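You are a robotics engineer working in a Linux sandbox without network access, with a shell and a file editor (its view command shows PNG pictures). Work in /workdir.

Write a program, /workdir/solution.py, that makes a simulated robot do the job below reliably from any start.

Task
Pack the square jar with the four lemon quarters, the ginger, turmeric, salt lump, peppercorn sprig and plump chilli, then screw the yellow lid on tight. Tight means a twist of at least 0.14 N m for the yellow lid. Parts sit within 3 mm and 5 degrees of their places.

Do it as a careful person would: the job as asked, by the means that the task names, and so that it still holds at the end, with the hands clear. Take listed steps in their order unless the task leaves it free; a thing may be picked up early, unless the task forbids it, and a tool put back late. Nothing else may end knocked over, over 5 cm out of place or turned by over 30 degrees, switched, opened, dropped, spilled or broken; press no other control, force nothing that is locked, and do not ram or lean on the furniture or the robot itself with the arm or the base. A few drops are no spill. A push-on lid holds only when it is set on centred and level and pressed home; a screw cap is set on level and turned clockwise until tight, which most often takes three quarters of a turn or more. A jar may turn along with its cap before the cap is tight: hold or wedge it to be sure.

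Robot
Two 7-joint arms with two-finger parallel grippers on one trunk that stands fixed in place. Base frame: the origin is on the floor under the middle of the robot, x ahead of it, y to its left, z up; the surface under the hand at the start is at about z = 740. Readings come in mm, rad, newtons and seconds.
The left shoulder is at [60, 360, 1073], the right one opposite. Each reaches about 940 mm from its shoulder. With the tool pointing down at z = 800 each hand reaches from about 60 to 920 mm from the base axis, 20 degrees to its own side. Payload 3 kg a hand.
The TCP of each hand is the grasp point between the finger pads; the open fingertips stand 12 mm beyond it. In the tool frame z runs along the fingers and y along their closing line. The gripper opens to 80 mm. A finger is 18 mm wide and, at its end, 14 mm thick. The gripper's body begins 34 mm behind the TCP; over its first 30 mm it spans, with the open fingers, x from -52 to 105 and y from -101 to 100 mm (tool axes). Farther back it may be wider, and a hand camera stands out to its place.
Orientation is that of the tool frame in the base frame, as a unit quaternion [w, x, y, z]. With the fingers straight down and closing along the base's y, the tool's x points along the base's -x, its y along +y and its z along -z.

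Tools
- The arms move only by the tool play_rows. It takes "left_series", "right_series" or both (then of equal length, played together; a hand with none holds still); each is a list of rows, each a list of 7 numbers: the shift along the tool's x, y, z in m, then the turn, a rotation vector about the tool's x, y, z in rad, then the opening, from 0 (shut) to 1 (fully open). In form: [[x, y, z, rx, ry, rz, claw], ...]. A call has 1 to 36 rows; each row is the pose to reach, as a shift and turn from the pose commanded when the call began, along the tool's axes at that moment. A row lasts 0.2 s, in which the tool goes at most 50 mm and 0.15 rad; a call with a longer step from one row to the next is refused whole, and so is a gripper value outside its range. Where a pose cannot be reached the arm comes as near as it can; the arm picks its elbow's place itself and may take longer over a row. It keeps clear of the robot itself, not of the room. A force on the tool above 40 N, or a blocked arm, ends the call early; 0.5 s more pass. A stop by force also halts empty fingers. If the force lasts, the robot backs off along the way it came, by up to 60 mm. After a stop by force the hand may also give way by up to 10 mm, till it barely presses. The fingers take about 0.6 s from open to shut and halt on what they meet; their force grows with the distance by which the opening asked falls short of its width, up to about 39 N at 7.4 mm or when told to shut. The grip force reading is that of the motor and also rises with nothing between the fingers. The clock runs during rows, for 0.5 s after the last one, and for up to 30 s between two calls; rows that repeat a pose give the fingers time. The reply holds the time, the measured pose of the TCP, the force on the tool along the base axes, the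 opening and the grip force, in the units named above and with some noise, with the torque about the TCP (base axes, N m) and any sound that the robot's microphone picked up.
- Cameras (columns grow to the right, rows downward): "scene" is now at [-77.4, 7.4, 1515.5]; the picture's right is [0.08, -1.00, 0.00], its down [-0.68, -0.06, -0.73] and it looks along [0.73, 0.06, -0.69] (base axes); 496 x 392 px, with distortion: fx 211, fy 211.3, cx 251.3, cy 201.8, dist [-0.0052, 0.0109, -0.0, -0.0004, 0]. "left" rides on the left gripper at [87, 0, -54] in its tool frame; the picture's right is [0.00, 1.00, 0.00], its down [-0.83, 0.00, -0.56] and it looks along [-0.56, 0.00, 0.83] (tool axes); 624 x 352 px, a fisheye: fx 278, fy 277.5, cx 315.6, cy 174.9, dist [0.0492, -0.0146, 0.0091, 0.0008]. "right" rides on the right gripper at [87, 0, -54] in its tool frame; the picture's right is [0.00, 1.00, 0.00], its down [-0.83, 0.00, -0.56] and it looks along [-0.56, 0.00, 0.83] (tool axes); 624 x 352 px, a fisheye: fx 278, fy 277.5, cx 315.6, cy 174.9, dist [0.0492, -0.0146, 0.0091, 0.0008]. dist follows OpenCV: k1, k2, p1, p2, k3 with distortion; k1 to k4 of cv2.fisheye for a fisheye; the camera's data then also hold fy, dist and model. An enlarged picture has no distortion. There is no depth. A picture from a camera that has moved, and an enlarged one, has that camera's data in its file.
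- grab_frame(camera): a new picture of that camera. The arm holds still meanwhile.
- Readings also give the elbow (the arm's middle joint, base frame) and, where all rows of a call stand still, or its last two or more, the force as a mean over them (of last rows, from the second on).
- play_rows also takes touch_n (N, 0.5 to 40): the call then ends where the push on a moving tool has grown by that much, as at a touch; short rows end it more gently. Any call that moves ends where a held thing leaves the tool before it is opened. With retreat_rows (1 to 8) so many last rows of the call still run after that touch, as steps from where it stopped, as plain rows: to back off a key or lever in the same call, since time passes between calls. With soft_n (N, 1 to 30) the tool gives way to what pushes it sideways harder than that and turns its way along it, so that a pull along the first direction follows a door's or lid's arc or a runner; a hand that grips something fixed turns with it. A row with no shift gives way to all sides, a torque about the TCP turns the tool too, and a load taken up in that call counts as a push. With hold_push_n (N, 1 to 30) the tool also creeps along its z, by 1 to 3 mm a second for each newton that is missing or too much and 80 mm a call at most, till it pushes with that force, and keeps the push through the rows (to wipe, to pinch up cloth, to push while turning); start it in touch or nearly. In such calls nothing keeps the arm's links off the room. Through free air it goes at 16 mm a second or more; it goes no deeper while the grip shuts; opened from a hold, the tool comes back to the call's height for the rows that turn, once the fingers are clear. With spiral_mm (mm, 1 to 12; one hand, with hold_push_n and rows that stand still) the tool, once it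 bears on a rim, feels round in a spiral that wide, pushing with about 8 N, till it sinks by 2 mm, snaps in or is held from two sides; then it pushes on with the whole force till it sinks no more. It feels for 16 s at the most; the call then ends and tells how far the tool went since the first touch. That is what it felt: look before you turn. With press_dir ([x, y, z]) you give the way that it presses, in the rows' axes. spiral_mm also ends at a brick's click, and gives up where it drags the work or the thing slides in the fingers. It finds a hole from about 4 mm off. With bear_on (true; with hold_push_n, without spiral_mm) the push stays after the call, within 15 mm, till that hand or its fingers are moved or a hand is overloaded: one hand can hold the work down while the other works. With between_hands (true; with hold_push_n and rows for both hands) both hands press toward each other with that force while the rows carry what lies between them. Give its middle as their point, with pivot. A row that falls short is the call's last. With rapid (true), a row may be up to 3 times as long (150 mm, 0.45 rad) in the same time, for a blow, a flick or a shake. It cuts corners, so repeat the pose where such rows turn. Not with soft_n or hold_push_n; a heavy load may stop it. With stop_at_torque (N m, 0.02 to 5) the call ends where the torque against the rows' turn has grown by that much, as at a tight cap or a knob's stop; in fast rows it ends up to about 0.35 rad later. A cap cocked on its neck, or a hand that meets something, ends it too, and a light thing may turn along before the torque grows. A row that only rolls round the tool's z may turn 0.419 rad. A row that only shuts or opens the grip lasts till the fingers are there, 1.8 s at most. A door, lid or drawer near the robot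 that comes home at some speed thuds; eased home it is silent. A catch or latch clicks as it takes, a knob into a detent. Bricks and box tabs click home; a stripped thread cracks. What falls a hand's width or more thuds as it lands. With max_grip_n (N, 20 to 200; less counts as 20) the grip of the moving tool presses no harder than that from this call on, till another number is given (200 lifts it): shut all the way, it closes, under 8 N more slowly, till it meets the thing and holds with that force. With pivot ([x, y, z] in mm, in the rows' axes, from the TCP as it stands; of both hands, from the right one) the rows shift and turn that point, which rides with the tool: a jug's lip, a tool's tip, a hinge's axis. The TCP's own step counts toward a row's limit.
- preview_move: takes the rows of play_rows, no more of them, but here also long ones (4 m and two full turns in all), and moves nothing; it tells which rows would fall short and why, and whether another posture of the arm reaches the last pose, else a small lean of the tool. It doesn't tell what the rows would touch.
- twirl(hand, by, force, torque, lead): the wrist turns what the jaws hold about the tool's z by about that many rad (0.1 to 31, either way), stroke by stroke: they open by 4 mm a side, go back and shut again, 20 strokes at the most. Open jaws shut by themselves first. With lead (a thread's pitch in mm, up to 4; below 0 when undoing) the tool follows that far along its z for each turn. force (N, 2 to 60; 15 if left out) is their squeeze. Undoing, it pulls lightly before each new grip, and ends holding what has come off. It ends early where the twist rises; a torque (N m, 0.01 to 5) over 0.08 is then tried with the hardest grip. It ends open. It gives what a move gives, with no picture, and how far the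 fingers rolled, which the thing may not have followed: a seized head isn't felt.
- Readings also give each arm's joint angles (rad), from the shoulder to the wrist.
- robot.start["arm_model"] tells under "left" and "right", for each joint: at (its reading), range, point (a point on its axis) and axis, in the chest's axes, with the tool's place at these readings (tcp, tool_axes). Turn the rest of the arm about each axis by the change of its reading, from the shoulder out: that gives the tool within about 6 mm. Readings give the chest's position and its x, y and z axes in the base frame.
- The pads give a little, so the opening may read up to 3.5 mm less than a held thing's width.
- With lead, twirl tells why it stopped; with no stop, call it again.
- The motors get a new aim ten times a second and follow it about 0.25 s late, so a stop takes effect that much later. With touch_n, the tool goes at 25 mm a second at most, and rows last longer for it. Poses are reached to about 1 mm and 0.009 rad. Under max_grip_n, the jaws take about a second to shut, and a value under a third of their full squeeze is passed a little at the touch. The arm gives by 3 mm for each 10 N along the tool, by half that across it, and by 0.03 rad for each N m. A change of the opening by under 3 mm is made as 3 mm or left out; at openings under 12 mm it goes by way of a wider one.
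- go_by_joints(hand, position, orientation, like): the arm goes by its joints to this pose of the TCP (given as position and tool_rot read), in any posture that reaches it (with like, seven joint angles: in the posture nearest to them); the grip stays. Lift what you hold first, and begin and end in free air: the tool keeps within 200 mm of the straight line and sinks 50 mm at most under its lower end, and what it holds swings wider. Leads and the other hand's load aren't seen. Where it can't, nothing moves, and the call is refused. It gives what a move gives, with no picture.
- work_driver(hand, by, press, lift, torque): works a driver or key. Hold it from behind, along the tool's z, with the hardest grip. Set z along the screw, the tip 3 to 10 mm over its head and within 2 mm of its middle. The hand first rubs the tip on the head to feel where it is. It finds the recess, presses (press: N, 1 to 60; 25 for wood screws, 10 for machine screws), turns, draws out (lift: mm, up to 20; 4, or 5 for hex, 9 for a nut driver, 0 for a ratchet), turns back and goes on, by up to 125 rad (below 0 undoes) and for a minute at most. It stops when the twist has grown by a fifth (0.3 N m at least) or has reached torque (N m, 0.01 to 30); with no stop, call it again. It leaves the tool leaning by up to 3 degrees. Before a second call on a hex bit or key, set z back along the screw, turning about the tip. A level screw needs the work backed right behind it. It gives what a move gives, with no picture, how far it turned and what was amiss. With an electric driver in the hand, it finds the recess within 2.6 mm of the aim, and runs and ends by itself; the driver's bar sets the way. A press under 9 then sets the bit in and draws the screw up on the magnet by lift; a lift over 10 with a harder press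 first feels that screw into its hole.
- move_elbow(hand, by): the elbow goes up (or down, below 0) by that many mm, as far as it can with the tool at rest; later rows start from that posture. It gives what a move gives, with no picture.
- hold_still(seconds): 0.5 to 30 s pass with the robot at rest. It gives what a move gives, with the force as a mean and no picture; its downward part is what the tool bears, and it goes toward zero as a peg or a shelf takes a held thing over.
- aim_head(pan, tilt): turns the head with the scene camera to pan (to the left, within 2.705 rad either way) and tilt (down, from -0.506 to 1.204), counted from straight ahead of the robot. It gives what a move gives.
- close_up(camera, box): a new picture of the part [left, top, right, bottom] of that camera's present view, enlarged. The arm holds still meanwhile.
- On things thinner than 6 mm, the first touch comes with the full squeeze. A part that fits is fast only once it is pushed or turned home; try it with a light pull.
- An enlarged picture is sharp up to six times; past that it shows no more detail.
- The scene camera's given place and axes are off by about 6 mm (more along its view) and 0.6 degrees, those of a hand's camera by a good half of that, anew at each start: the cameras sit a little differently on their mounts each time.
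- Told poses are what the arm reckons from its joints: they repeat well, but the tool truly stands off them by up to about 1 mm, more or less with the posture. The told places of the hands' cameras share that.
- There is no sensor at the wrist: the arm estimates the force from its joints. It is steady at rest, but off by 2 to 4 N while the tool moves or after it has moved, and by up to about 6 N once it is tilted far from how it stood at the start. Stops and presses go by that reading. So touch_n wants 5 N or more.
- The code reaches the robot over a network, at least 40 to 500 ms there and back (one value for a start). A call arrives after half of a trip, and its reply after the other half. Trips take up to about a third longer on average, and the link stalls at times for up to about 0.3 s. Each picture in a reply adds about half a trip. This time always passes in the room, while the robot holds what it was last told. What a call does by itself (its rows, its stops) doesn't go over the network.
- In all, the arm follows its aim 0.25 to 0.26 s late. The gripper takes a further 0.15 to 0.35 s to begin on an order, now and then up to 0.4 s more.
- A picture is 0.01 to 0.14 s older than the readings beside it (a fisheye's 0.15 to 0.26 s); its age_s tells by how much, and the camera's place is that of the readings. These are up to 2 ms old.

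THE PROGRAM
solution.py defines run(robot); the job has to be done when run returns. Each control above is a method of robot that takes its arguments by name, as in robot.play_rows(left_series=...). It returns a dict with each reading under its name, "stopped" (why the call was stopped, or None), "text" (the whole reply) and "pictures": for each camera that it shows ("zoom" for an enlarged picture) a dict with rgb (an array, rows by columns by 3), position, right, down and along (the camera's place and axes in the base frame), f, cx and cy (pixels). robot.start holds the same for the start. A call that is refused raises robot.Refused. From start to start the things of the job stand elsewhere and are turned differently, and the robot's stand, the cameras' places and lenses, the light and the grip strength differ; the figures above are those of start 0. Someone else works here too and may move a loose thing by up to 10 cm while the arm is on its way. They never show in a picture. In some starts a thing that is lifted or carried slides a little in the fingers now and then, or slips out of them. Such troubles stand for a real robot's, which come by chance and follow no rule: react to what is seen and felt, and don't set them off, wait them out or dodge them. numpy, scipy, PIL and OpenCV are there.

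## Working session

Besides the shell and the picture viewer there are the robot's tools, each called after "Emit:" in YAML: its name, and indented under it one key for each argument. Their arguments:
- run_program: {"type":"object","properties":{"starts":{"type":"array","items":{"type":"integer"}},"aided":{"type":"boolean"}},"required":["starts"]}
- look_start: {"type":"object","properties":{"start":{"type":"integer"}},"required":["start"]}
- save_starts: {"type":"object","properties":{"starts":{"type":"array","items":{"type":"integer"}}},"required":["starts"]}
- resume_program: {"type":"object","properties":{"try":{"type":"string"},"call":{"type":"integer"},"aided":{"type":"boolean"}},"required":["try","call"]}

Start 0 reads:
time_s: 0.0
left_position: [475.6, 278.3, 1050.2]
left_tool_rot: [0.0, 0.0, 1.0, 0.0]
left_force: [0.0, 0.0, 0.0]
left_ft_torque: [0.0, 0.0, 0.0]
left_gripper_width: 79.9
left_gripper_force: 0.0
left_joint angles: [0.077, -0.353, 0.112, 2.499, 0.045, 0.993, 0.157]
left_elbow: [27.0, 352.9, 1398.1]
right_position: [662.1, -158.7, 1066.2]
right_tool_rot: [0.0, 0.0, 1.0, 0.0]
right_force: [0.0, 0.0, 0.0]
right_ft_torque: [0.0, 0.0, 0.0]
right_gripper_width: 79.9
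right_gripper_force: 0.0
right_joint angles: [0.253, 0.267, 0.077, 1.728, -0.023, 1.147, 0.337]
right_elbow: [216.0, -313.2, 1356.1]
chest position: [0.1, -0.1, 1072.9]
chest axes: [[1.0, 0.0, 0.0], [0.0, 1.0, 0.0], [0.0, 0.0, 1.0]]
head pan, tilt: [0.086, 0.756]
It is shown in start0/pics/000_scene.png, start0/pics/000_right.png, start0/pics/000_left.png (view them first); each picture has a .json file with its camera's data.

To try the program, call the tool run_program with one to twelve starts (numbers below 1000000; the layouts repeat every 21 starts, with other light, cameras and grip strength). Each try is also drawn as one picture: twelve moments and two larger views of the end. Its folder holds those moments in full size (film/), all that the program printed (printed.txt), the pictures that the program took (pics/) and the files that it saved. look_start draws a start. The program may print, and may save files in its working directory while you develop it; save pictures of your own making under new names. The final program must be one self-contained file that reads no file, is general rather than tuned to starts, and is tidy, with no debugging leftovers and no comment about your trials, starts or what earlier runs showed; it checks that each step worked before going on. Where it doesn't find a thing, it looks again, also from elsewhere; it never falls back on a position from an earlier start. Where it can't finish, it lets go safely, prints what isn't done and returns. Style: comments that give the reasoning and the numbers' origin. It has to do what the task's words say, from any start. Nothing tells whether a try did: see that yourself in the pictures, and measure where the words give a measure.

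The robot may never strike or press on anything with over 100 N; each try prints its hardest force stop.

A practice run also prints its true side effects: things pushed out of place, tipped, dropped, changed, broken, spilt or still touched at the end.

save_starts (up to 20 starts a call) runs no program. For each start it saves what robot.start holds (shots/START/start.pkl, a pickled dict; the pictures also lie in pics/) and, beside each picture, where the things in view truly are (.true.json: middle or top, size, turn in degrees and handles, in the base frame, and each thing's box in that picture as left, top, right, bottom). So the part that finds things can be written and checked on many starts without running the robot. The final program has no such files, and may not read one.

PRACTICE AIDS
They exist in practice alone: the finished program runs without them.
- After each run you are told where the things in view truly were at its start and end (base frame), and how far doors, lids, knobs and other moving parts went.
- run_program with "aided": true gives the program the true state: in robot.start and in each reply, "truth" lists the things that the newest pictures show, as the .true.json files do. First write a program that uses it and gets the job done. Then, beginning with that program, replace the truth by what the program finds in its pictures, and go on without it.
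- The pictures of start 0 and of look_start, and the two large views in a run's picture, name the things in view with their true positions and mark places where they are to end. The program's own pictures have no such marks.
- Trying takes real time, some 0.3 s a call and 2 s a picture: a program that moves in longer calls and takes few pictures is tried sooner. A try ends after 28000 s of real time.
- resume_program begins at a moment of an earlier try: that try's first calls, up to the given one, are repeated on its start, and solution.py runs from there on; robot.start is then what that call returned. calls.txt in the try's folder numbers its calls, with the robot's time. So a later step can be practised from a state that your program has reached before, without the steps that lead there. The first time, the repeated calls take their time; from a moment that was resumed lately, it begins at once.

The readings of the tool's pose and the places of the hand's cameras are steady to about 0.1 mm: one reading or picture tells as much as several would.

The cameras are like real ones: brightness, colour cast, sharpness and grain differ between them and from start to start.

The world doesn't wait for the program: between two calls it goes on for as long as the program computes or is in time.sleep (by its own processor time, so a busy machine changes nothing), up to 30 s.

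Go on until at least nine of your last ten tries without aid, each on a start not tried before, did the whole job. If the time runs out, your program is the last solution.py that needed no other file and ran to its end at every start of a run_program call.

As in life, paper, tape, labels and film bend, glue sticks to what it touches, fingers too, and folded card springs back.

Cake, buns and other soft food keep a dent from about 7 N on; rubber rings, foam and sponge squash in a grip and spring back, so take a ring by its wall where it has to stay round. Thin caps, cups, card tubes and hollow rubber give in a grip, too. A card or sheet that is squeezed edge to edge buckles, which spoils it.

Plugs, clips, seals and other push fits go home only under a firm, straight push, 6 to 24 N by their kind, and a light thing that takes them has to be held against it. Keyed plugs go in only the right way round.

```bash
cd /workdir; ls -laR . | head -50; for f in start0/pics/*.json; do echo $f; cat $f; echo; done; nproc; free -g; python3 -c "import cv2, numpy, scipy; print(cv2.__version__, numpy.__version__, scipy.__version__)"
```

```text
.:
total 16
drwxr-xr-x  4 agent agent 4096 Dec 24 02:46 .
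drwxr-xr-x 22 root  root  4096 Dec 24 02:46 ..
drwxr-xr-x  2 agent agent 4096 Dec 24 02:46 pics
drwxr-xr-x  3 agent agent 4096 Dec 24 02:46 start0

./pics:
total 8
drwxr-xr-x 2 agent agent 4096 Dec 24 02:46 .
drwxr-xr-x 4 agent agent 4096 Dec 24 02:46 ..

./start0:
total 12
drwxr-xr-x 3 agent agent 4096 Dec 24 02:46 .
drwxr-xr-x 4 agent agent 4096 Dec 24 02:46 ..
drwxr-xr-x 2 agent agent 4096 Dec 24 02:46 pics

./start0/pics:
total 820
drwxr-xr-x 2 agent agent   4096 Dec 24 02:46 .
drwxr-xr-x 3 agent agent   4096 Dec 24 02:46 ..
-rw-r--r-- 1 agent agent    268 Jan  1  1970 000_left.json
-rw-r--r-- 1 agent agent 289277 Jan  1  1970 000_left.png
-rw-r--r-- 1 agent agent    270 Jan  1  1970 000_right.json
-rw-r--r-- 1 agent agent 310695 Jan  1  1970 000_right.png
-rw-r--r-- 1 agent agent    270 Jan  1  1970 000_scene.json
-rw-r--r-- 1 agent agent 216475 Jan  1  1970 000_scene.png
start0/pics/000_left.json
{"position": [389.5, 278.6, 1103.6], "right": [-0.001, 1.0, 0.0008], "down": [0.8275, 0.0004, 0.5615], "along": [0.5615, 0.0012, -0.8275], "f": 278.0, "cx": 315.6, "cy": 174.9, "fy": 277.5, "dist": [0.0492, -0.0146, 0.0091, 0.0008], "model": "fisheye", "age_s": 0.175}
start0/pics/000_right.json
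{"position": [576.5, -159.7, 1119.4], "right": [-0.0014, 1.0, 0.0001], "down": [0.8271, 0.0011, 0.5621], "along": [0.5621, 0.0008, -0.8271], "f": 278.0, "cx": 315.6, "cy": 174.9, "fy": 277.5, "dist": [0.0492, -0.0146, 0.0091, 0.0008], "model": "fisheye", "age_s": 0.215}
start0/pics/000_scene.json
{"position": [-77.4, 7.4, 1515.5], "right": [0.0847, -0.9964, 0.0], "down": [-0.6828, -0.058, -0.7283], "along": [0.7257, 0.0617, -0.6852], "f": 211.0, "cx": 251.3, "cy": 201.8, "fy": 211.3, "dist": [-0.0052, 0.0109, -0.0, -0.0004, 0], "model": "radial", "age_s": 0.077}
2
               total        used        free      shared  buff/cache   available
Mem:               3           0           3           0           0           3
Swap:              0           0           0
4.12.0 2.3.5 1.16.1
```

View /workdir/start0/pics/000_scene.png

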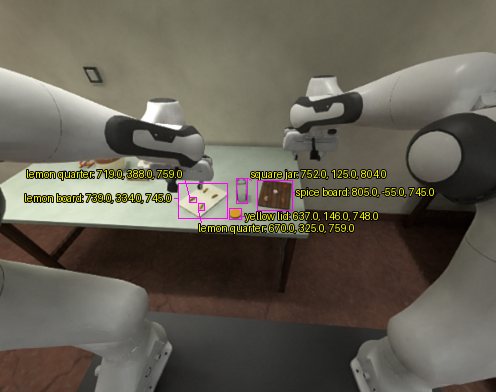

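View /workdir/start0/pics/000_right.png

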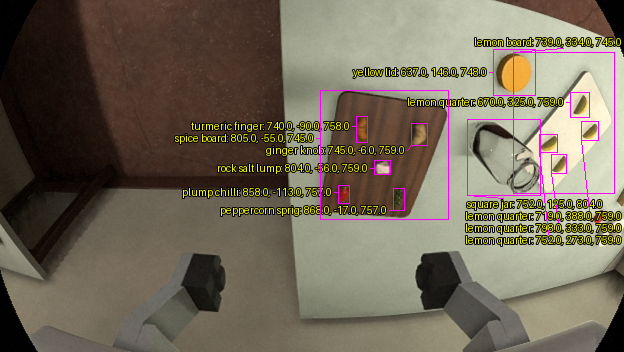

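View /workdir/start0/pics/000_left.png

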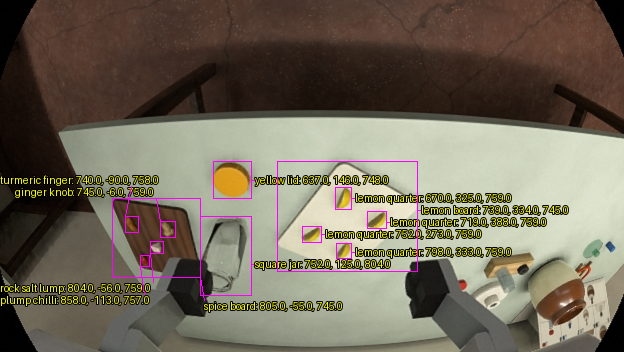

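Emit:
save_starts:
  starts: [0,1,2,3,4,5,6,7,8,9,10,11,12,13,14,15,16,17,18,19]

```text
shots/0: start.pkl, pics/000_scene.true.json, pics/000_right.true.json, pics/000_left.true.json
shots/1: start.pkl, pics/000_scene.true.json, pics/000_right.true.json, pics/000_left.true.json
shots/2: start.pkl, pics/000_scene.true.json, pics/000_right.true.json, pics/000_left.true.json
shots/3: start.pkl, pics/000_scene.true.json, pics/000_right.true.json, pics/000_left.true.json
shots/4: start.pkl, pics/000_scene.true.json, pics/000_right.true.json, pics/000_left.true.json
shots/5: start.pkl, pics/000_scene.true.json, pics/000_right.true.json, pics/000_left.true.json
shots/6: start.pkl, pics/000_scene.true.json, pics/000_right.true.json, pics/000_left.true.json
shots/7: start.pkl, pics/000_scene.true.json, pics/000_right.true.json, pics/000_left.true.json
shots/8: start.pkl, pics/000_scene.true.json, pics/000_right.true.json, pics/000_left.true.json
shots/9: start.pkl, pics/000_scene.true.json, pics/000_right.true.json, pics/000_left.true.json
shots/10: start.pkl, pics/000_scene.true.json, pics/000_right.true.json, pics/000_left.true.json
shots/11: start.pkl, pics/000_scene.true.json, pics/000_right.true.json, pics/000_left.true.json
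shots/12: start.pkl, pics/000_scene.true.json, pics/000_right.true.json, pics/000_left.true.json
shots/13: start.pkl, pics/000_scene.true.json, pics/000_right.true.json, pics/000_left.true.json
shots/14: start.pkl, pics/000_scene.true.json, pics/000_right.true.json, pics/000_left.true.json
shots/15: start.pkl, pics/000_scene.true.json, pics/000_right.true.json, pics/000_left.true.json
shots/16: start.pkl, pics/000_scene.true.json, pics/000_right.true.json, pics/000_left.true.json
shots/17: start.pkl, pics/000_scene.true.json, pics/000_right.true.json, pics/000_left.true.json
shots/18: start.pkl, pics/000_scene.true.json, pics/000_right.true.json, pics/000_left.true.json
shots/19: start.pkl, pics/000_scene.true.json, pics/000_right.true.json, pics/000_left.true.json
```

Emit:
look_start:
  start: 1

```text
time_s: 0.0
left_position: [562.5, 271.8, 1128.6]
left_tool_rot: [0.0, -0.001, 1.0, 0.0]
left_force: [0.0, 0.0, 0.0]
left_ft_torque: [0.0, 0.0, 0.0]
left_gripper_width: 80.0
left_gripper_force: 0.0
left_joint angles: [0.091, -0.15, 0.079, 2.089, 0.012, 1.201, 0.164]
left_elbow: [93.1, 350.0, 1397.9]
right_position: [524.3, -153.7, 1071.8]
right_tool_rot: [0.0, -0.001, 1.0, 0.0]
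right_force: [0.0, 0.0, 0.0]
right_ft_torque: [0.0, 0.0, 0.0]
right_gripper_width: 80.0
right_gripper_force: 0.1
right_joint angles: [0.33, -0.117, 0.086, 2.204, 0.012, 1.056, 0.408]
right_elbow: [100.0, -339.0, 1396.0]
chest position: [-0.1, -0.0, 1072.8]
chest axes: [[1.0, 0.0004, 0.0], [-0.0004, 1.0, 0.0], [0.0, 0.0, 1.0]]
head pan, tilt: [-0.021, 0.738]
pictures: runs/002_start1/pics/000_scene.png, runs/002_start1/pics/000_right.png, runs/002_start1/pics/000_left.png
```

```bash
cd /workdir; cat shots/0/pics/000_right.true.json; echo; cat shots/0/pics/000_left.true.json; echo; python3 -c "
import pickle
d=pickle.load(open('shots/0/start.pkl','rb'))
for k,v in d.items():
    if k=='pictures':
        for c,p in v.items(): print(c,{a:(b if a!='rgb' else b.shape) for a,b in p.items()})
    else: print(k,':',v)
"
```

```text
{"time_s": 0.0, "things": [{"name": "square jar", "centre": [752.0, 125.0, 804.0], "size": [58.0, 58.0, 128.0], "yaw": -89.0, "tilt": 0, "foot_top_z": [740.0, 868.0], "box": [467, 119, 540, 195]}, {"name": "lemon quarter", "centre": [719.0, 388.0, 759.0], "size": [34.0, 34.0, 18.0], "yaw": -87.0, "tilt": 0, "foot_top_z": [750.0, 768.0], "box": [581, 121, 598, 140]}, {"name": "lemon quarter", "centre": [670.0, 325.0, 759.0], "size": [34.0, 34.0, 18.0], "yaw": -62.0, "tilt": 0, "foot_top_z": [750.0, 768.0], "box": [570, 92, 589, 117]}, {"name": "lemon quarter", "centre": [798.0, 333.0, 759.0], "size": [34.0, 34.0, 18.0], "yaw": -70.0, "tilt": 0, "foot_top_z": [750.0, 768.0], "box": [551, 154, 566, 173]}, {"name": "lemon quarter", "centre": [752.0, 273.0, 759.0], "size": [34.0, 34.0, 18.0], "yaw": -95.0, "tilt": 0, "foot_top_z": [750.0, 768.0], "box": [539, 134, 557, 152]}, {"name": "ginger knob", "centre": [745.0, -6.0, 759.0], "size": [28.0, 32.0, 19.0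], "yaw": -57.0, "tilt": 3, "foot_top_z": [749.0, 769.0], "box": [411, 123, 427, 145]}, {"name": "turmeric finger", "centre": [740.0, -90.0, 758.0], "size": [29.0, 30.0, 16.0], "yaw": -42.0, "tilt": 3, "foot_top_z": [748.0, 767.0], "box": [356, 116, 367, 142]}, {"name": "rock salt lump", "centre": [804.0, -56.0, 759.0], "size": [26.0, 25.0, 19.0], "yaw": -132.0, "tilt": 0, "foot_top_z": [750.0, 769.0], "box": [374, 160, 390, 174]}, {"name": "peppercorn sprig", "centre": [868.0, -17.0, 757.0], "size": [36.0, 38.0, 15.0], "yaw": -47.0, "tilt": 0, "foot_top_z": [750.0, 765.0], "box": [393, 188, 404, 210]}, {"name": "plump chilli", "centre": [858.0, -113.0, 757.0], "size": [32.0, 31.0, 16.0], "yaw": -50.0, "tilt": 49, "foot_top_z": [735.0, 779.0], "box": [338, 185, 349, 203]}, {"name": "yellow lid", "centre": [637.0, 146.0, 748.0], "size": [59.0, 59.0, 16.0], "yaw": -103.0, "tilt": 0, "foot_top_z": [740.0, 756.0], "box": [493, 49, 535, 95]}, {"name": "spice board", "centre": [805.0, -55.0, 745.0], "size": [170.0, 220.0, 10.0], "yaw": -97.0, "tilt": 0, "foot_top_z": [740.0, 750.0], "box": [320, 90, 448, 219]}, {"name": "lemon board", "centre": [739.0, 334.0, 745.0], "size": [170.0, 220.0, 10.0], "yaw": -122.0, "tilt": 0, "foot_top_z": [740.0, 750.0], "box": [513, 52, 614, 193]}]}
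{"time_s": 0.0, "things": [{"name": "square jar", "centre": [752.0, 125.0, 804.0], "size": [58.0, 58.0, 128.0], "yaw": -89.0, "tilt": 0, "foot_top_z": [740.0, 868.0], "box": [200, 216, 251, 295]}, {"name": "lemon quarter", "centre": [719.0, 388.0, 759.0], "size": [34.0, 34.0, 18.0], "yaw": -87.0, "tilt": 0, "foot_top_z": [750.0, 768.0], "box": [367, 211, 386, 228]}, {"name": "lemon quarter", "centre": [670.0, 325.0, 759.0], "size": [34.0, 34.0, 18.0], "yaw": -62.0, "tilt": 0, "foot_top_z": [750.0, 768.0], "box": [335, 187, 351, 209]}, {"name": "lemon quarter", "centre": [798.0, 333.0, 759.0], "size": [34.0, 34.0, 18.0], "yaw": -70.0, "tilt": 0, "foot_top_z": [750.0, 768.0], "box": [336, 243, 351, 258]}, {"name": "lemon quarter", "centre": [752.0, 273.0, 759.0], "size": [34.0, 34.0, 18.0], "yaw": -95.0, "tilt": 0, "foot_top_z": [750.0, 768.0], "box": [302, 226, 321, 242]}, {"name": "ginger knob", "centre": [745.0, -6.0, 759.0], "size": [28.0, 32.0, 19.0], "yaw": -57.0, "tilt": 3, "foot_top_z": [749.0, 769.0], "box": [160, 221, 175, 237]}, {"name": "turmeric finger", "centre": [740.0, -90.0, 758.0], "size": [29.0, 30.0, 16.0], "yaw": -42.0, "tilt": 3, "foot_top_z": [748.0, 767.0], "box": [125, 216, 138, 232]}, {"name": "rock salt lump", "centre": [804.0, -56.0, 759.0], "size": [26.0, 25.0, 19.0], "yaw": -132.0, "tilt": 0, "foot_top_z": [750.0, 769.0], "box": [150, 241, 163, 253]}, {"name": "peppercorn sprig", "centre": [868.0, -17.0, 757.0], "size": [36.0, 38.0, 15.0], "yaw": -47.0, "tilt": 0, "foot_top_z": [750.0, 765.0]}, {"name": "plump chilli", "centre": [858.0, -113.0, 757.0], "size": [32.0, 31.0, 16.0], "yaw": -50.0, "tilt": 49, "foot_top_z": [735.0, 779.0], "box": [140, 255, 149, 266]}, {"name": "yellow lid", "centre": [637.0, 146.0, 748.0], "size": [59.0, 59.0, 16.0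], "yaw": -103.0, "tilt": 0, "foot_top_z": [740.0, 756.0], "box": [213, 161, 251, 198]}, {"name": "spice board", "centre": [805.0, -55.0, 745.0], "size": [170.0, 220.0, 10.0], "yaw": -97.0, "tilt": 0, "foot_top_z": [740.0, 750.0], "box": [112, 198, 200, 277]}, {"name": "lemon board", "centre": [739.0, 334.0, 745.0], "size": [170.0, 220.0, 10.0], "yaw": -122.0, "tilt": 0, "foot_top_z": [740.0, 750.0], "box": [277, 161, 417, 271]}]}
stopped : None
text : time_s: 0.0
left_position: [475.6, 278.3, 1050.2]
left_tool_rot: [0.0, 0.0, 1.0, 0.0]
left_force: [0.0, 0.0, 0.0]
left_ft_torque: [0.0, 0.0, 0.0]
left_gripper_width: 79.9
left_gripper_force: 0.0
left_joint angles: [0.077, -0.353, 0.112, 2.499, 0.045, 0.993, 0.157]
left_elbow: [27.0, 352.9, 1398.1]
right_position: [662.1, -158.7, 1066.2]
right_tool_rot: [0.0, 0.0, 1.0, 0.0]
right_force: [0.0, 0.0, 0.0]
right_ft_torque: [0.0, 0.0, 0.0]
right_gripper_width: 79.9
right_gripper_force: 0.0
right_joint angles: [0.253, 0.267, 0.077, 1.728, -0.023, 1.147, 0.337]
right_elbow: [216.0, -313.2, 1356.1]
chest position: [0.1, -0.1, 1072.9]
chest axes: [[1.0, 0.0, 0.0], [0.0, 1.0, 0.0], [0.0, 0.0, 1.0]]
head pan, tilt: [0.086, 0.756]
time_s : 0.0
left_position : [475.6, 278.3, 1050.2]
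left_tool_rot : [0.0, 0.0, 1.0, 0.0]
left_force : [0.0, 0.0, 0.0]
left_ft_torque : [0.0, 0.0, 0.0]
left_gripper_width : 79.9
left_gripper_force : 0.0
left_joint angles : [0.077, -0.353, 0.112, 2.499, 0.045, 0.993, 0.157]
left_elbow : [27.0, 352.9, 1398.1]
right_position : [662.1, -158.7, 1066.2]
right_tool_rot : [0.0, 0.0, 1.0, 0.0]
right_force : [0.0, 0.0, 0.0]
right_ft_torque : [0.0, 0.0, 0.0]
right_gripper_width : 79.9
right_gripper_force : 0.0
right_joint angles : [0.253, 0.267, 0.077, 1.728, -0.023, 1.147, 0.337]
right_elbow : [216.0, -313.2, 1356.1]
chest position : [0.1, -0.1, 1072.9]
chest axes : [[1.0, 0.0, 0.0], [0.0, 1.0, 0.0], [0.0, 0.0, 1.0]]
head pan, tilt : [0.086, 0.756]
scene {'position': array([ -77.4,    7.4, 1515.5]), 'right': array([ 0.0847, -0.9964,  0.    ]), 'down': array([-0.6828, -0.058 , -0.7283]), 'along': array([ 0.7257,  0.0617, -0.6852]), 'f': 211.0, 'cx': 251.3, 'cy': 201.8, 'fy': 211.3, 'dist': array([-0.0052,  0.0109, -0.    , -0.0004,  0.    ]), 'model': 'radial', 'age_s': 0.077, 'rgb': (392, 496, 3)}
right {'position': array([ 576.5, -159.7, 1119.4]), 'right': array([-1.4e-03,  1.0e+00,  1.0e-04]), 'down': array([0.8271, 0.0011, 0.5621]), 'along': array([ 5.621e-01,  8.000e-04, -8.271e-01]), 'f': 278.0, 'cx': 315.6, 'cy': 174.9, 'fy': 277.5, 'dist': array([ 0.0492, -0.0146,  0.0091,  0.0008]), 'model': 'fisheye', 'age_s': 0.215, 'rgb': (352, 624, 3)}
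left {'position': array([ 389.5,  278.6, 1103.6]), 'right': array([-1.e-03,  1.e+00,  8.e-04]), 'down': array([8.275e-01, 4.000e-04, 5.615e-01]), 'along': array([ 0.5615,  0.0012, -0.8275]), 'f': 278.0, 'cx': 315.6, 'cy': 174.9, 'fy': 277.5, 'dist': array([ 0.0492, -0.0146,  0.0091,  0.0008]), 'model': 'fisheye', 'age_s': 0.175, 'rgb': (352, 624, 3)}
arm_model : {'left': {'at': [0.07697, -0.35221, 0.11205, 2.49931, 0.0459, 0.99344, 0.15725], 'range': [[-2.86234, 2.86234], [-1.72788, 1.72788], [-2.86234, 2.86234], [0.10472, 3.03687], [-2.86234, 2.86234], [-0.57596, 3.12414], [-3.64774, 2.07694]], 'point': [[60.0, 360.0, 0.0], [60.0, 360.0, 0.0], [-48.7, 368.4, 296.6], [27.3, 353.3, 324.9], [388.9, 292.2, 184.2], [388.9, 292.2, 184.2], [475.8, 278.4, 77.2]], 'axis': [[0.0, 0.0, -1.0], [0.0769, 0.997, 0.0], [0.344, -0.0265, -0.9386], [0.1811, 0.9827, 0.0386], [-0.8274, 0.131, 0.5461], [0.1566, 0.9877, 0.0002], [0.0003, -0.0002, 1.0]], 'slides': [False, False, False, False, False, False, False], 'tcp': [475.7, 278.4, -22.8], 'tool_axes': [[-1.0, -0.0001, 0.0003], [-0.0001, 1.0, 0.0002], [-0.0003, 0.0002, -1.0]]}, 'right': {'at': [0.25395, 0.26738, 0.07679, 1.72857, -0.02269, 1.14616, 0.3372], 'range': [[-2.86234, 2.86234], [-1.72788, 1.72788], [-2.86234, 2.86234], [0.10472, 3.03687], [-2.86234, 2.86234], [-0.57596, 3.12414], [-3.64774, 2.07694]], 'point': [[60.0, -360.0, 0.0], [60.0, -360.0, 0.0], [140.8, -339.0, 304.8], [216.0, -313.0, 283.0], [578.9, -187.7, 200.1], [578.9, -187.7, 200.1], [662.0, -158.6, 93.1]], 'axis': [[0.0, 0.0, 1.0], [-0.2512, 0.9679, 0.0], [0.2558, 0.0664, 0.9645], [-0.3221, 0.9465, 0.0203], [0.86, 0.3015, -0.4117], [-0.3311, 0.9436, -0.0005], [0.0004, -0.0003, -1.0]], 'slides': [False, False, False, False, False, False, False], 'tcp': [662.0, -158.6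, -6.9], 'tool_axes': [[-1.0, -0.0002, -0.0004], [-0.0002, 1.0, -0.0003], [0.0004, -0.0003, -1.0]]}}
```

View /workdir/runs/002_start1/pics/000_right.png

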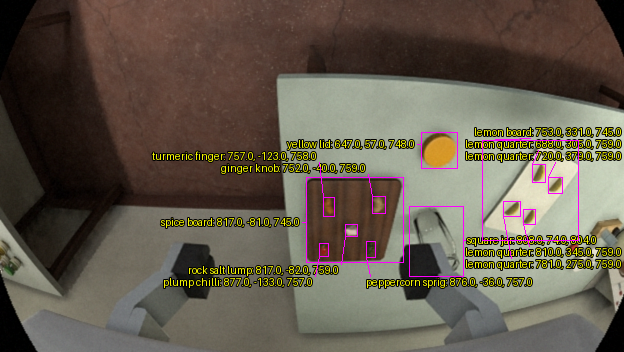

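```bash
cd /workdir; cat > tab.py <<'E'
import json,glob,pickle,sys
import numpy as np
for s in range(21):
    try: d=pickle.load(open(f'shots/{s}/start.pkl','rb'))
    except Exception: continue
    th={}
    for f in glob.glob(f'shots/{s}/pics/*.true.json'):
        for t in json.load(open(f))['things']:
            th[(t['name'],tuple(t['centre']))]=t
    print('---',s,d['left_position'],d['right_position'],d['left_tool_rot'],d['right_tool_rot'],d['chest position'])
    for k in sorted(th):
        t=th[k]; print('   ',t['name'],t['centre'],t['size'],t['yaw'],t['tilt'],t['foot_top_z'],{a:b for a,b in t.items() if a not in('name','centre','size','yaw','tilt','foot_top_z','box')} or '')
E
python3 tab.py | head -150
python3 -c "
import cv2,numpy as np,pickle
for c in ['left','right','scene']:
    ims=[pickle.load(open(f'shots/{s}/start.pkl','rb'))['pictures'][c]['rgb'][:,:,::-1] for s in range(12)]
    cv2.imwrite(f'pics/m_{c}.png',np.vstack([np.hstack(ims[i:i+3]) for i in range(0,12,3)]))
"
```

```text
--- 0 [475.6, 278.3, 1050.2] [662.1, -158.7, 1066.2] [0.0, 0.0, 1.0, 0.0] [0.0, 0.0, 1.0, 0.0] [0.1, -0.1, 1072.9]
    ginger knob [745.0, -6.0, 759.0] [28.0, 32.0, 19.0] -57.0 3 [749.0, 769.0] 
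    lemon board [739.0, 334.0, 745.0] [170.0, 220.0, 10.0] -122.0 0 [740.0, 750.0] 
    lemon quarter [670.0, 325.0, 759.0] [34.0, 34.0, 18.0] -62.0 0 [750.0, 768.0] 
    lemon quarter [719.0, 388.0, 759.0] [34.0, 34.0, 18.0] -87.0 0 [750.0, 768.0] 
    lemon quarter [752.0, 273.0, 759.0] [34.0, 34.0, 18.0] -95.0 0 [750.0, 768.0] 
    lemon quarter [798.0, 333.0, 759.0] [34.0, 34.0, 18.0] -70.0 0 [750.0, 768.0] 
    peppercorn sprig [868.0, -17.0, 757.0] [36.0, 38.0, 15.0] -47.0 0 [750.0, 765.0] 
    plump chilli [858.0, -113.0, 757.0] [32.0, 31.0, 16.0] -50.0 49 [735.0, 779.0] 
    rock salt lump [804.0, -56.0, 759.0] [26.0, 25.0, 19.0] -132.0 0 [750.0, 769.0] 
    spice board [805.0, -55.0, 745.0] [170.0, 220.0, 10.0] -97.0 0 [740.0, 750.0] 
    square jar [752.0, 125.0, 804.0] [58.0, 58.0, 128.0] -89.0 0 [740.0, 868.0] 
    turmeric finger [740.0, -90.0, 758.0] [29.0, 30.0, 16.0] -42.0 3 [748.0, 767.0] 
    yellow lid [637.0, 146.0, 748.0] [59.0, 59.0, 16.0] -103.0 0 [740.0, 756.0] 
--- 1 [562.5, 271.8, 1128.6] [524.3, -153.7, 1071.8] [0.0, -0.001, 1.0, 0.0] [0.0, -0.001, 1.0, 0.0] [-0.1, -0.0, 1072.8]
    ginger knob [752.0, -40.0, 759.0] [28.0, 32.0, 19.0] -50.0 3 [749.0, 769.0] 
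    lemon board [753.0, 331.0, 745.0] [170.0, 220.0, 10.0] -108.0 0 [740.0, 750.0] 
    lemon quarter [688.0, 305.0, 759.0] [34.0, 34.0, 18.0] -48.0 0 [750.0, 768.0] 
    lemon quarter [720.0, 379.0, 759.0] [34.0, 34.0, 18.0] -73.0 0 [750.0, 768.0] 
    lemon quarter [781.0, 275.0, 759.0] [34.0, 34.0, 18.0] -81.0 0 [750.0, 768.0] 
    lemon quarter [810.0, 345.0, 759.0] [34.0, 34.0, 18.0] -56.0 0 [750.0, 768.0] 
    peppercorn sprig [876.0, -36.0, 757.0] [36.0, 38.0, 15.0] -40.0 0 [750.0, 765.0] 
    plump chilli [877.0, -133.0, 757.0] [32.0, 31.0, 16.0] -43.0 49 [735.0, 779.0] 
    rock salt lump [817.0, -82.0, 759.0] [26.0, 25.0, 19.0] -125.0 0 [750.0, 769.0] 
    spice board [817.0, -81.0, 745.0] [170.0, 220.0, 10.0] -90.0 0 [740.0, 750.0] 
    square jar [808.0, 74.0, 804.0] [58.0, 58.0, 128.0] -70.0 0 [740.0, 868.0] 
    turmeric finger [757.0, -123.0, 758.0] [29.0, 30.0, 16.0] -35.0 3 [748.0, 767.0] 
    yellow lid [647.0, 57.0, 748.0] [59.0, 59.0, 16.0] -63.0 0 [740.0, 756.0] 
--- 2 [459.0, 307.8, 1130.0] [550.8, -125.5, 1093.6] [0.0, 0.001, 1.0, 0.0] [0.0, 0.0, 1.0, 0.0] [-0.1, -0.1, 1072.9]
    ginger knob [624.0, -34.0, 759.0] [28.0, 32.0, 19.0] -40.0 3 [749.0, 769.0] 
    lemon quarter [823.0, 316.0, 759.0] [34.0, 34.0, 18.0] -35.0 0 [750.0, 768.0] 
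    lemon quarter [843.0, 239.0, 759.0] [34.0, 34.0, 18.0] -10.0 0 [750.0, 768.0] 
    lemon quarter [915.0, 345.0, 759.0] [34.0, 34.0, 18.0] -18.0 0 [750.0, 768.0] 
    lemon quarter [934.0, 273.0, 759.0] [34.0, 34.0, 18.0] -43.0 0 [750.0, 768.0] 
    peppercorn sprig [745.0, -7.0, 757.0] [36.0, 38.0, 15.0] -30.0 0 [750.0, 765.0] 
    plump chilli [764.0, -102.0, 757.0] [32.0, 31.0, 16.0] -32.0 49 [735.0, 779.0] 
    rock salt lump [695.0, -63.0, 759.0] [26.0, 25.0, 19.0] -115.0 0 [750.0, 769.0] 
    spice board [696.0, -62.0, 745.0] [170.0, 220.0, 10.0] -80.0 0 [740.0, 750.0] 
    square jar [825.0, 120.0, 804.0] [58.0, 58.0, 128.0] -107.0 0 [740.0, 868.0] 
    turmeric finger [644.0, -115.0, 758.0] [29.0, 30.0, 16.0] -25.0 3 [748.0, 767.0] 
    yellow lid [682.0, 97.0, 748.0] [59.0, 59.0, 16.0] -125.0 0 [740.0, 756.0] 
--- 3 [520.8, 366.3, 1026.7] [564.7, -140.7, 1112.9] [0.0, 0.0, 1.0, 0.0] [0.0, 0.0, 1.0, 0.0] [0.1, 0.1, 1073.0]
    ginger knob [684.0, -49.0, 759.0] [28.0, 32.0, 19.0] -48.0 3 [749.0, 769.0] 
    lemon board [777.0, 298.0, 745.0] [170.0, 220.0, 10.0] -85.0 0 [740.0, 750.0] 
    lemon quarter [727.0, 249.0, 759.0] [34.0, 34.0, 18.0] -25.0 0 [750.0, 768.0] 
    lemon quarter [728.0, 329.0, 759.0] [34.0, 34.0, 18.0] -50.0 0 [750.0, 768.0] 
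    lemon quarter [824.0, 257.0, 759.0] [34.0, 34.0, 18.0] -58.0 0 [750.0, 768.0] 
    lemon quarter [825.0, 332.0, 759.0] [34.0, 34.0, 18.0] -33.0 0 [750.0, 768.0] 
    peppercorn sprig [807.0, -41.0, 757.0] [36.0, 38.0, 15.0] -38.0 0 [750.0, 765.0] 
    plump chilli [812.0, -138.0, 757.0] [32.0, 31.0, 16.0] -41.0 49 [735.0, 779.0] 
    rock salt lump [750.0, -89.0, 759.0] [26.0, 25.0, 19.0] -123.0 0 [750.0, 769.0] 
    spice board [751.0, -88.0, 745.0] [170.0, 220.0, 10.0] -88.0 0 [740.0, 750.0] 
    square jar [763.0, 105.0, 804.0] [58.0, 58.0, 128.0] -70.0 0 [740.0, 868.0] 
    turmeric finger [692.0, -132.0, 758.0] [29.0, 30.0, 16.0] -33.0 3 [748.0, 767.0] 
    yellow lid [627.0, 135.0, 748.0] [59.0, 59.0, 16.0] -81.0 0 [740.0, 756.0] 
--- 4 [507.5, 279.5, 1108.8] [508.0, -101.0, 1104.0] [0.0, -0.001, 1.0, 0.0] [0.001, 0.0, 1.0, 0.0] [-0.0, 0.0, 1073.0]
    ginger knob [728.0, -22.0, 759.0] [28.0, 32.0, 19.0] -40.0 3 [749.0, 769.0] 
    lemon board [727.0, 299.0, 745.0] [170.0, 220.0, 10.0] -84.0 0 [740.0, 750.0] 
    lemon quarter [678.0, 329.0, 759.0] [34.0, 34.0, 18.0] -49.0 0 [750.0, 768.0] 
    lemon quarter [679.0, 249.0, 759.0] [34.0, 34.0, 18.0] -24.0 0 [750.0, 768.0] 
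    lemon quarter [774.0, 335.0, 759.0] [34.0, 34.0, 18.0] -32.0 0 [750.0, 768.0] 
    lemon quarter [776.0, 260.0, 759.0] [34.0, 34.0, 18.0] -57.0 0 [750.0, 768.0] 
    peppercorn sprig [849.0, 4.0, 757.0] [36.0, 38.0, 15.0] -30.0 0 [750.0, 765.0] 
    plump chilli [867.0, -91.0, 757.0] [32.0, 31.0, 16.0] -32.0 49 [735.0, 779.0] 
    rock salt lump [799.0, -52.0, 759.0] [26.0, 25.0, 19.0] -115.0 0 [750.0, 769.0] 
    square jar [750.0, 123.0, 804.0] [58.0, 58.0, 128.0] -96.0 0 [740.0, 868.0] 
    turmeric finger [748.0, -104.0, 758.0] [29.0, 30.0, 16.0] -25.0 3 [748.0, 767.0] 
    yellow lid [660.0, 147.0, 748.0] [59.0, 59.0, 16.0] -86.0 0 [740.0, 756.0] 
--- 5 [450.2, 327.1, 1061.6] [658.9, -156.4, 1128.0] [0.0, 0.0, 1.0, 0.0] [0.0, 0.0, 1.0, 0.0] [0.1, 0.0, 1073.0]
    ginger knob [629.0, -21.0, 759.0] [28.0, 32.0, 19.0] -44.0 3 [749.0, 769.0] 
    lemon board [761.0, 267.0, 745.0] [170.0, 220.0, 10.0] -83.0 0 [740.0, 750.0] 
    lemon quarter [711.0, 296.0, 759.0] [34.0, 34.0, 18.0] -48.0 0 [750.0, 768.0] 
    lemon quarter [713.0, 216.0, 759.0] [34.0, 34.0, 18.0] -23.0 0 [750.0, 768.0] 
    lemon quarter [808.0, 303.0, 759.0] [34.0, 34.0, 18.0] -31.0 0 [750.0, 768.0] 
    lemon quarter [809.0, 228.0, 759.0] [34.0, 34.0, 18.0] -56.0 0 [750.0, 768.0] 
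    peppercorn sprig [751.0, -5.0, 757.0] [36.0, 38.0, 15.0] -34.0 0 [750.0, 765.0] 
    plump chilli [763.0, -101.0, 757.0] [32.0, 31.0, 16.0] -37.0 49 [735.0, 779.0] 
    rock salt lump [698.0, -57.0, 759.0] [26.0, 25.0, 19.0] -119.0 0 [750.0, 769.0] 
    spice board [698.0, -55.0, 745.0] [170.0, 220.0, 10.0] -84.0 0 [740.0, 750.0] 
    square jar [774.0, 111.0, 804.0] [58.0, 58.0, 128.0] -91.0 0 [740.0, 868.0] 
    turmeric finger [642.0, -104.0, 758.0] [29.0, 30.0, 16.0] -29.0 3 [748.0, 767.0] 
    yellow lid [640.0, 120.0, 748.0] [59.0, 59.0, 16.0] -95.0 0 [740.0, 756.0] 
--- 6 [583.9, 359.8, 1052.3] [662.9, -134.6, 1091.7] [0.0, -0.001, 1.0, 0.0] [0.0, 0.0, 1.0, 0.0] [0.0, 0.0, 1073.1]
    ginger knob [688.0, -28.0, 759.0] [28.0, 32.0, 19.0] -55.0 3 [749.0, 769.0] 
    lemon board [732.0, 327.0, 745.0] [170.0, 220.0, 10.0] -77.0 0 [740.0, 750.0] 
    lemon quarter [679.0, 351.0, 759.0] [34.0, 34.0, 18.0] -42.0 0 [750.0, 768.0] 
    lemon quarter [689.0, 271.0, 759.0] [34.0, 34.0, 18.0] -17.0 0 [750.0, 768.0] 
    lemon quarter [774.0, 368.0, 759.0] [34.0, 34.0, 18.0] -25.0 0 [750.0, 768.0] 
    lemon quarter [784.0, 293.0, 759.0] [34.0, 34.0, 18.0] -50.0 0 [750.0, 768.0] 
    peppercorn sprig [811.0, -34.0, 757.0] [36.0, 38.0, 15.0] -45.0 0 [750.0, 765.0] 
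    plump chilli [805.0, -131.0, 757.0] [32.0, 31.0, 16.0] -47.0 49 [735.0, 779.0] 
    rock salt lump [749.0, -75.0, 759.0] [26.0, 25.0, 19.0] -130.0 0 [750.0, 769.0] 
    spice board [750.0, -74.0, 745.0] [170.0, 220.0, 10.0] -95.0 0 [740.0, 750.0] 
    square jar [795.0, 125.0, 804.0] [58.0, 58.0, 128.0] -102.0 0 [740.0, 868.0] 
    turmeric finger [686.0, -112.0, 758.0] [29.0, 30.0, 16.0] -40.0 3 [748.0, 767.0] 
    yellow lid [663.0, 93.0, 748.0] [59.0, 59.0, 16.0] -96.0 0 [740.0, 756.0] 
--- 7 [595.6, 332.2, 1078.6] [626.3, -168.3, 1068.9] [0.0, 0.0, 1.0, 0.0] [0.0, -0.001, 1.0, 0.0] [0.1, -0.1, 1073.1]
    ginger knob [624.0, 12.0, 759.0] [28.0, 32.0, 19.0] -51.0 3 [749.0, 769.0] 
    lemon board [767.0, 322.0, 745.0] [170.0, 220.0, 10.0] -63.0 0 [740.0, 750.0] 
    lemon quarter [710.0, 333.0, 759.0] [34.0, 34.0, 18.0] -28.0 0 [750.0, 768.0] 
    lemon quarter [739.0, 258.0, 759.0] [34.0, 34.0, 18.0] -3.0 0 [750.0, 768.0] 
    lemon quarter [799.0, 372.0, 759.0] [34.0, 34.0, 18.0] -11.0 0 [750.0, 768.0] 
    lemon quarter [826.0, 302.0, 759.0] [34.0, 34.0, 18.0] -36.0 0 [750.0, 768.0] 
    peppercorn sprig [747.0, 16.0, 757.0] [36.0, 38.0, 15.0] -41.0 0 [750.0, 765.0] 
    plump chilli [748.0, -81.0, 757.0] [32.0, 31.0, 16.0] -43.0 49 [735.0, 779.0] 
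    rock salt lump [688.0, -30.0, 759.0] [26.0, 25.0, 19.0] -126.0 0 [750.0, 769.0] 
    spice board [689.0, -29.0, 745.0] [170.0, 220.0, 10.0] -91.0 0 [740.0, 750.0] 
    square jar [776.0, 138.0, 804.0] [58.0, 58.0, 128.0] -83.0 0 [740.0, 868.0] 
    turmeric finger [628.0, -72.0, 758.0] [29.0, 30.0, 16.0] -36.0 3 [748.0, 767.0] 
    yellow lid [660.0, 120.0, 748.0] [59.0, 59.0, 16.0] -89.0 0 [740.0, 756.0] 
--- 8 [553.5, 301.6, 1069.9] [576.9, -182.8, 1117.6] [0.0, 0.0, 1.0, 0.0] [0.001, 0.0, 1.0, 0.0] [0.1, 0.0, 1073.2]
    ginger knob [691.0, 2.0, 759.0] [28.0, 32.0, 19.0] -65.0 3 [749.0, 769.0] 
    lemon board [732.0, 300.0, 745.0] [170.0, 220.0, 10.0] -120.0 0 [740.0, 750.0] 
    lemon quarter [663.0, 288.0, 759.0] [34.0, 34.0, 18.0] -60.0 0 [750.0, 768.0] 
    lemon quarter [710.0, 353.0, 759.0] [34.0, 34.0, 18.0] -85.0 0 [750.0, 768.0] 
    lemon quarter [747.0, 239.0, 759.0] [34.0, 34.0, 18.0] -93.0 0 [750.0, 768.0] 
    lemon quarter [791.0, 300.0, 759.0] [34.0, 34.0, 18.0] -68.0 0 [750.0, 768.0] 
    peppercorn sprig [812.0, -26.0, 757.0] [36.0, 38.0, 15.0] -55.0 0 [750.0, 765.0] 
    plump chilli [788.0, -120.0, 757.0] [32.0, 31.0, 16.0] -58.0 49 [735.0, 779.0] 
    rock salt lump [743.0, -56.0, 759.0] [26.0, 25.0, 19.0] -140.0 0 [750.0, 769.0] 
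    spice board [744.0, -55.0, 745.0] [170.0, 220.0, 10.0] -105.0 0 [740.0, 750.0] 
    square jar [797.0, 115.0, 804.0] [58.0, 58.0, 128.0] -68.0 0 [740.0, 868.0] 
    turmeric finger [675.0, -81.0, 758.0] [29.0, 30.0, 16.0] -50.0 3 [748.0, 767.0] 
    yellow lid [707.0, 123.0, 748.0] [59.0, 59.0, 16.0] -87.0 0 [740.0, 756.0] 
--- 9 [514.5, 371.9, 1081.1] [584.4, -142.8, 1039.9] [0.0, 0.0, 1.0, 0.0] [0.0, 0.0, 1.0, 0.0] [-0.0, 0.1, 1073.1]
    ginger knob [739.0, -36.0, 759.0] [28.0, 32.0, 19.0] -50.0 3 [749.0, 769.0] 
    lemon board [716.0, 330.0, 745.0] [170.0, 220.0, 10.0] -101.0 0 [740.0, 750.0] 
    lemon quarter [655.0, 297.0, 759.0] [34.0, 34.0, 18.0] -41.0 0 [750.0, 768.0] 
    lemon quarter [678.0, 374.0, 759.0] [34.0, 34.0, 18.0] -66.0 0 [750.0, 768.0] 
    lemon quarter [751.0, 278.0, 759.0] [34.0, 34.0, 18.0] -74.0 0 [750.0, 768.0] 
    lemon quarter [772.0, 351.0, 759.0] [34.0, 34.0, 18.0] -49.0 0 [750.0, 768.0] 
    peppercorn sprig [862.0, -31.0, 757.0] [36.0, 38.0, 15.0] -40.0 0 [750.0, 765.0] 
    plump chilli [864.0, -128.0, 757.0] [32.0, 31.0, 16.0] -42.0 49 [735.0, 779.0] 
    rock salt lump [804.0, -78.0, 759.0] [26.0, 25.0, 19.0] -125.0 0 [750.0, 769.0] 
    spice board [804.0, -77.0, 745.0] [170.0, 220.0, 10.0] -90.0 0 [740.0, 750.0] 
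    square jar [776.0, 99.0, 804.0] [58.0, 58.0, 128.0] -121.0 0 [740.0, 868.0] 
    turmeric finger [744.0, -120.0, 758.0] [29.0, 30.0, 16.0] -35.0 3 [748.0, 767.0] 
    yellow lid [652.0, 173.0, 748.0] [59.0, 59.0, 16.0] -93.0 0 [740.0, 756.0] 
--- 10 [518.0, 335.0, 1108.0] [530.8, -140.7, 1121.8] [0.0, 0.0, 1.0, 0.0] [0.0, 0.001, 1.0, -0.002] [-0.0, -0.1, 1073.1]
    ginger knob [654.0, 0.0, 759.0] [28.0, 32.0, 19.0] -47.0 3 [749.0, 769.0] 
    lemon quarter [750.0, 249.0, 759.0] [34.0, 34.0, 18.0] -37.0 0 [750.0, 768.0] 
    lemon quarter [768.0, 328.0, 759.0] [34.0, 34.0, 18.0] -62.0 0 [750.0, 768.0] 
    lemon quarter [847.0, 238.0, 759.0] [34.0, 34.0, 18.0] -70.0 0 [750.0, 768.0] 
    lemon quarter [863.0, 311.0, 759.0] [34.0, 34.0, 18.0] -45.0 0 [750.0, 768.0] 
    peppercorn sprig [778.0, 10.0, 757.0] [36.0, 38.0, 15.0] -37.0 0 [750.0, 765.0] 
    plump chilli [784.0, -86.0, 757.0] [32.0, 31.0, 16.0] -40.0 49 [735.0, 779.0] 
    rock salt lump [721.0, -39.0, 759.0] [26.0, 25.0, 19.0] -122.0 0 [750.0, 769.0] 
    spice board [722.0, -38.0, 745.0] [170.0, 220.0, 10.0] -87.0 0 [740.0, 750.0] 
    square jar [769.0, 114.0, 804.0] [58.0, 58.0, 128.0] -79.0 0 [740.0, 868.0] 
    turmeric finger [664.0, -83.0, 758.0] [29.0, 30.0, 16.0] -32.0 3 [748.0, 767.0] 
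```

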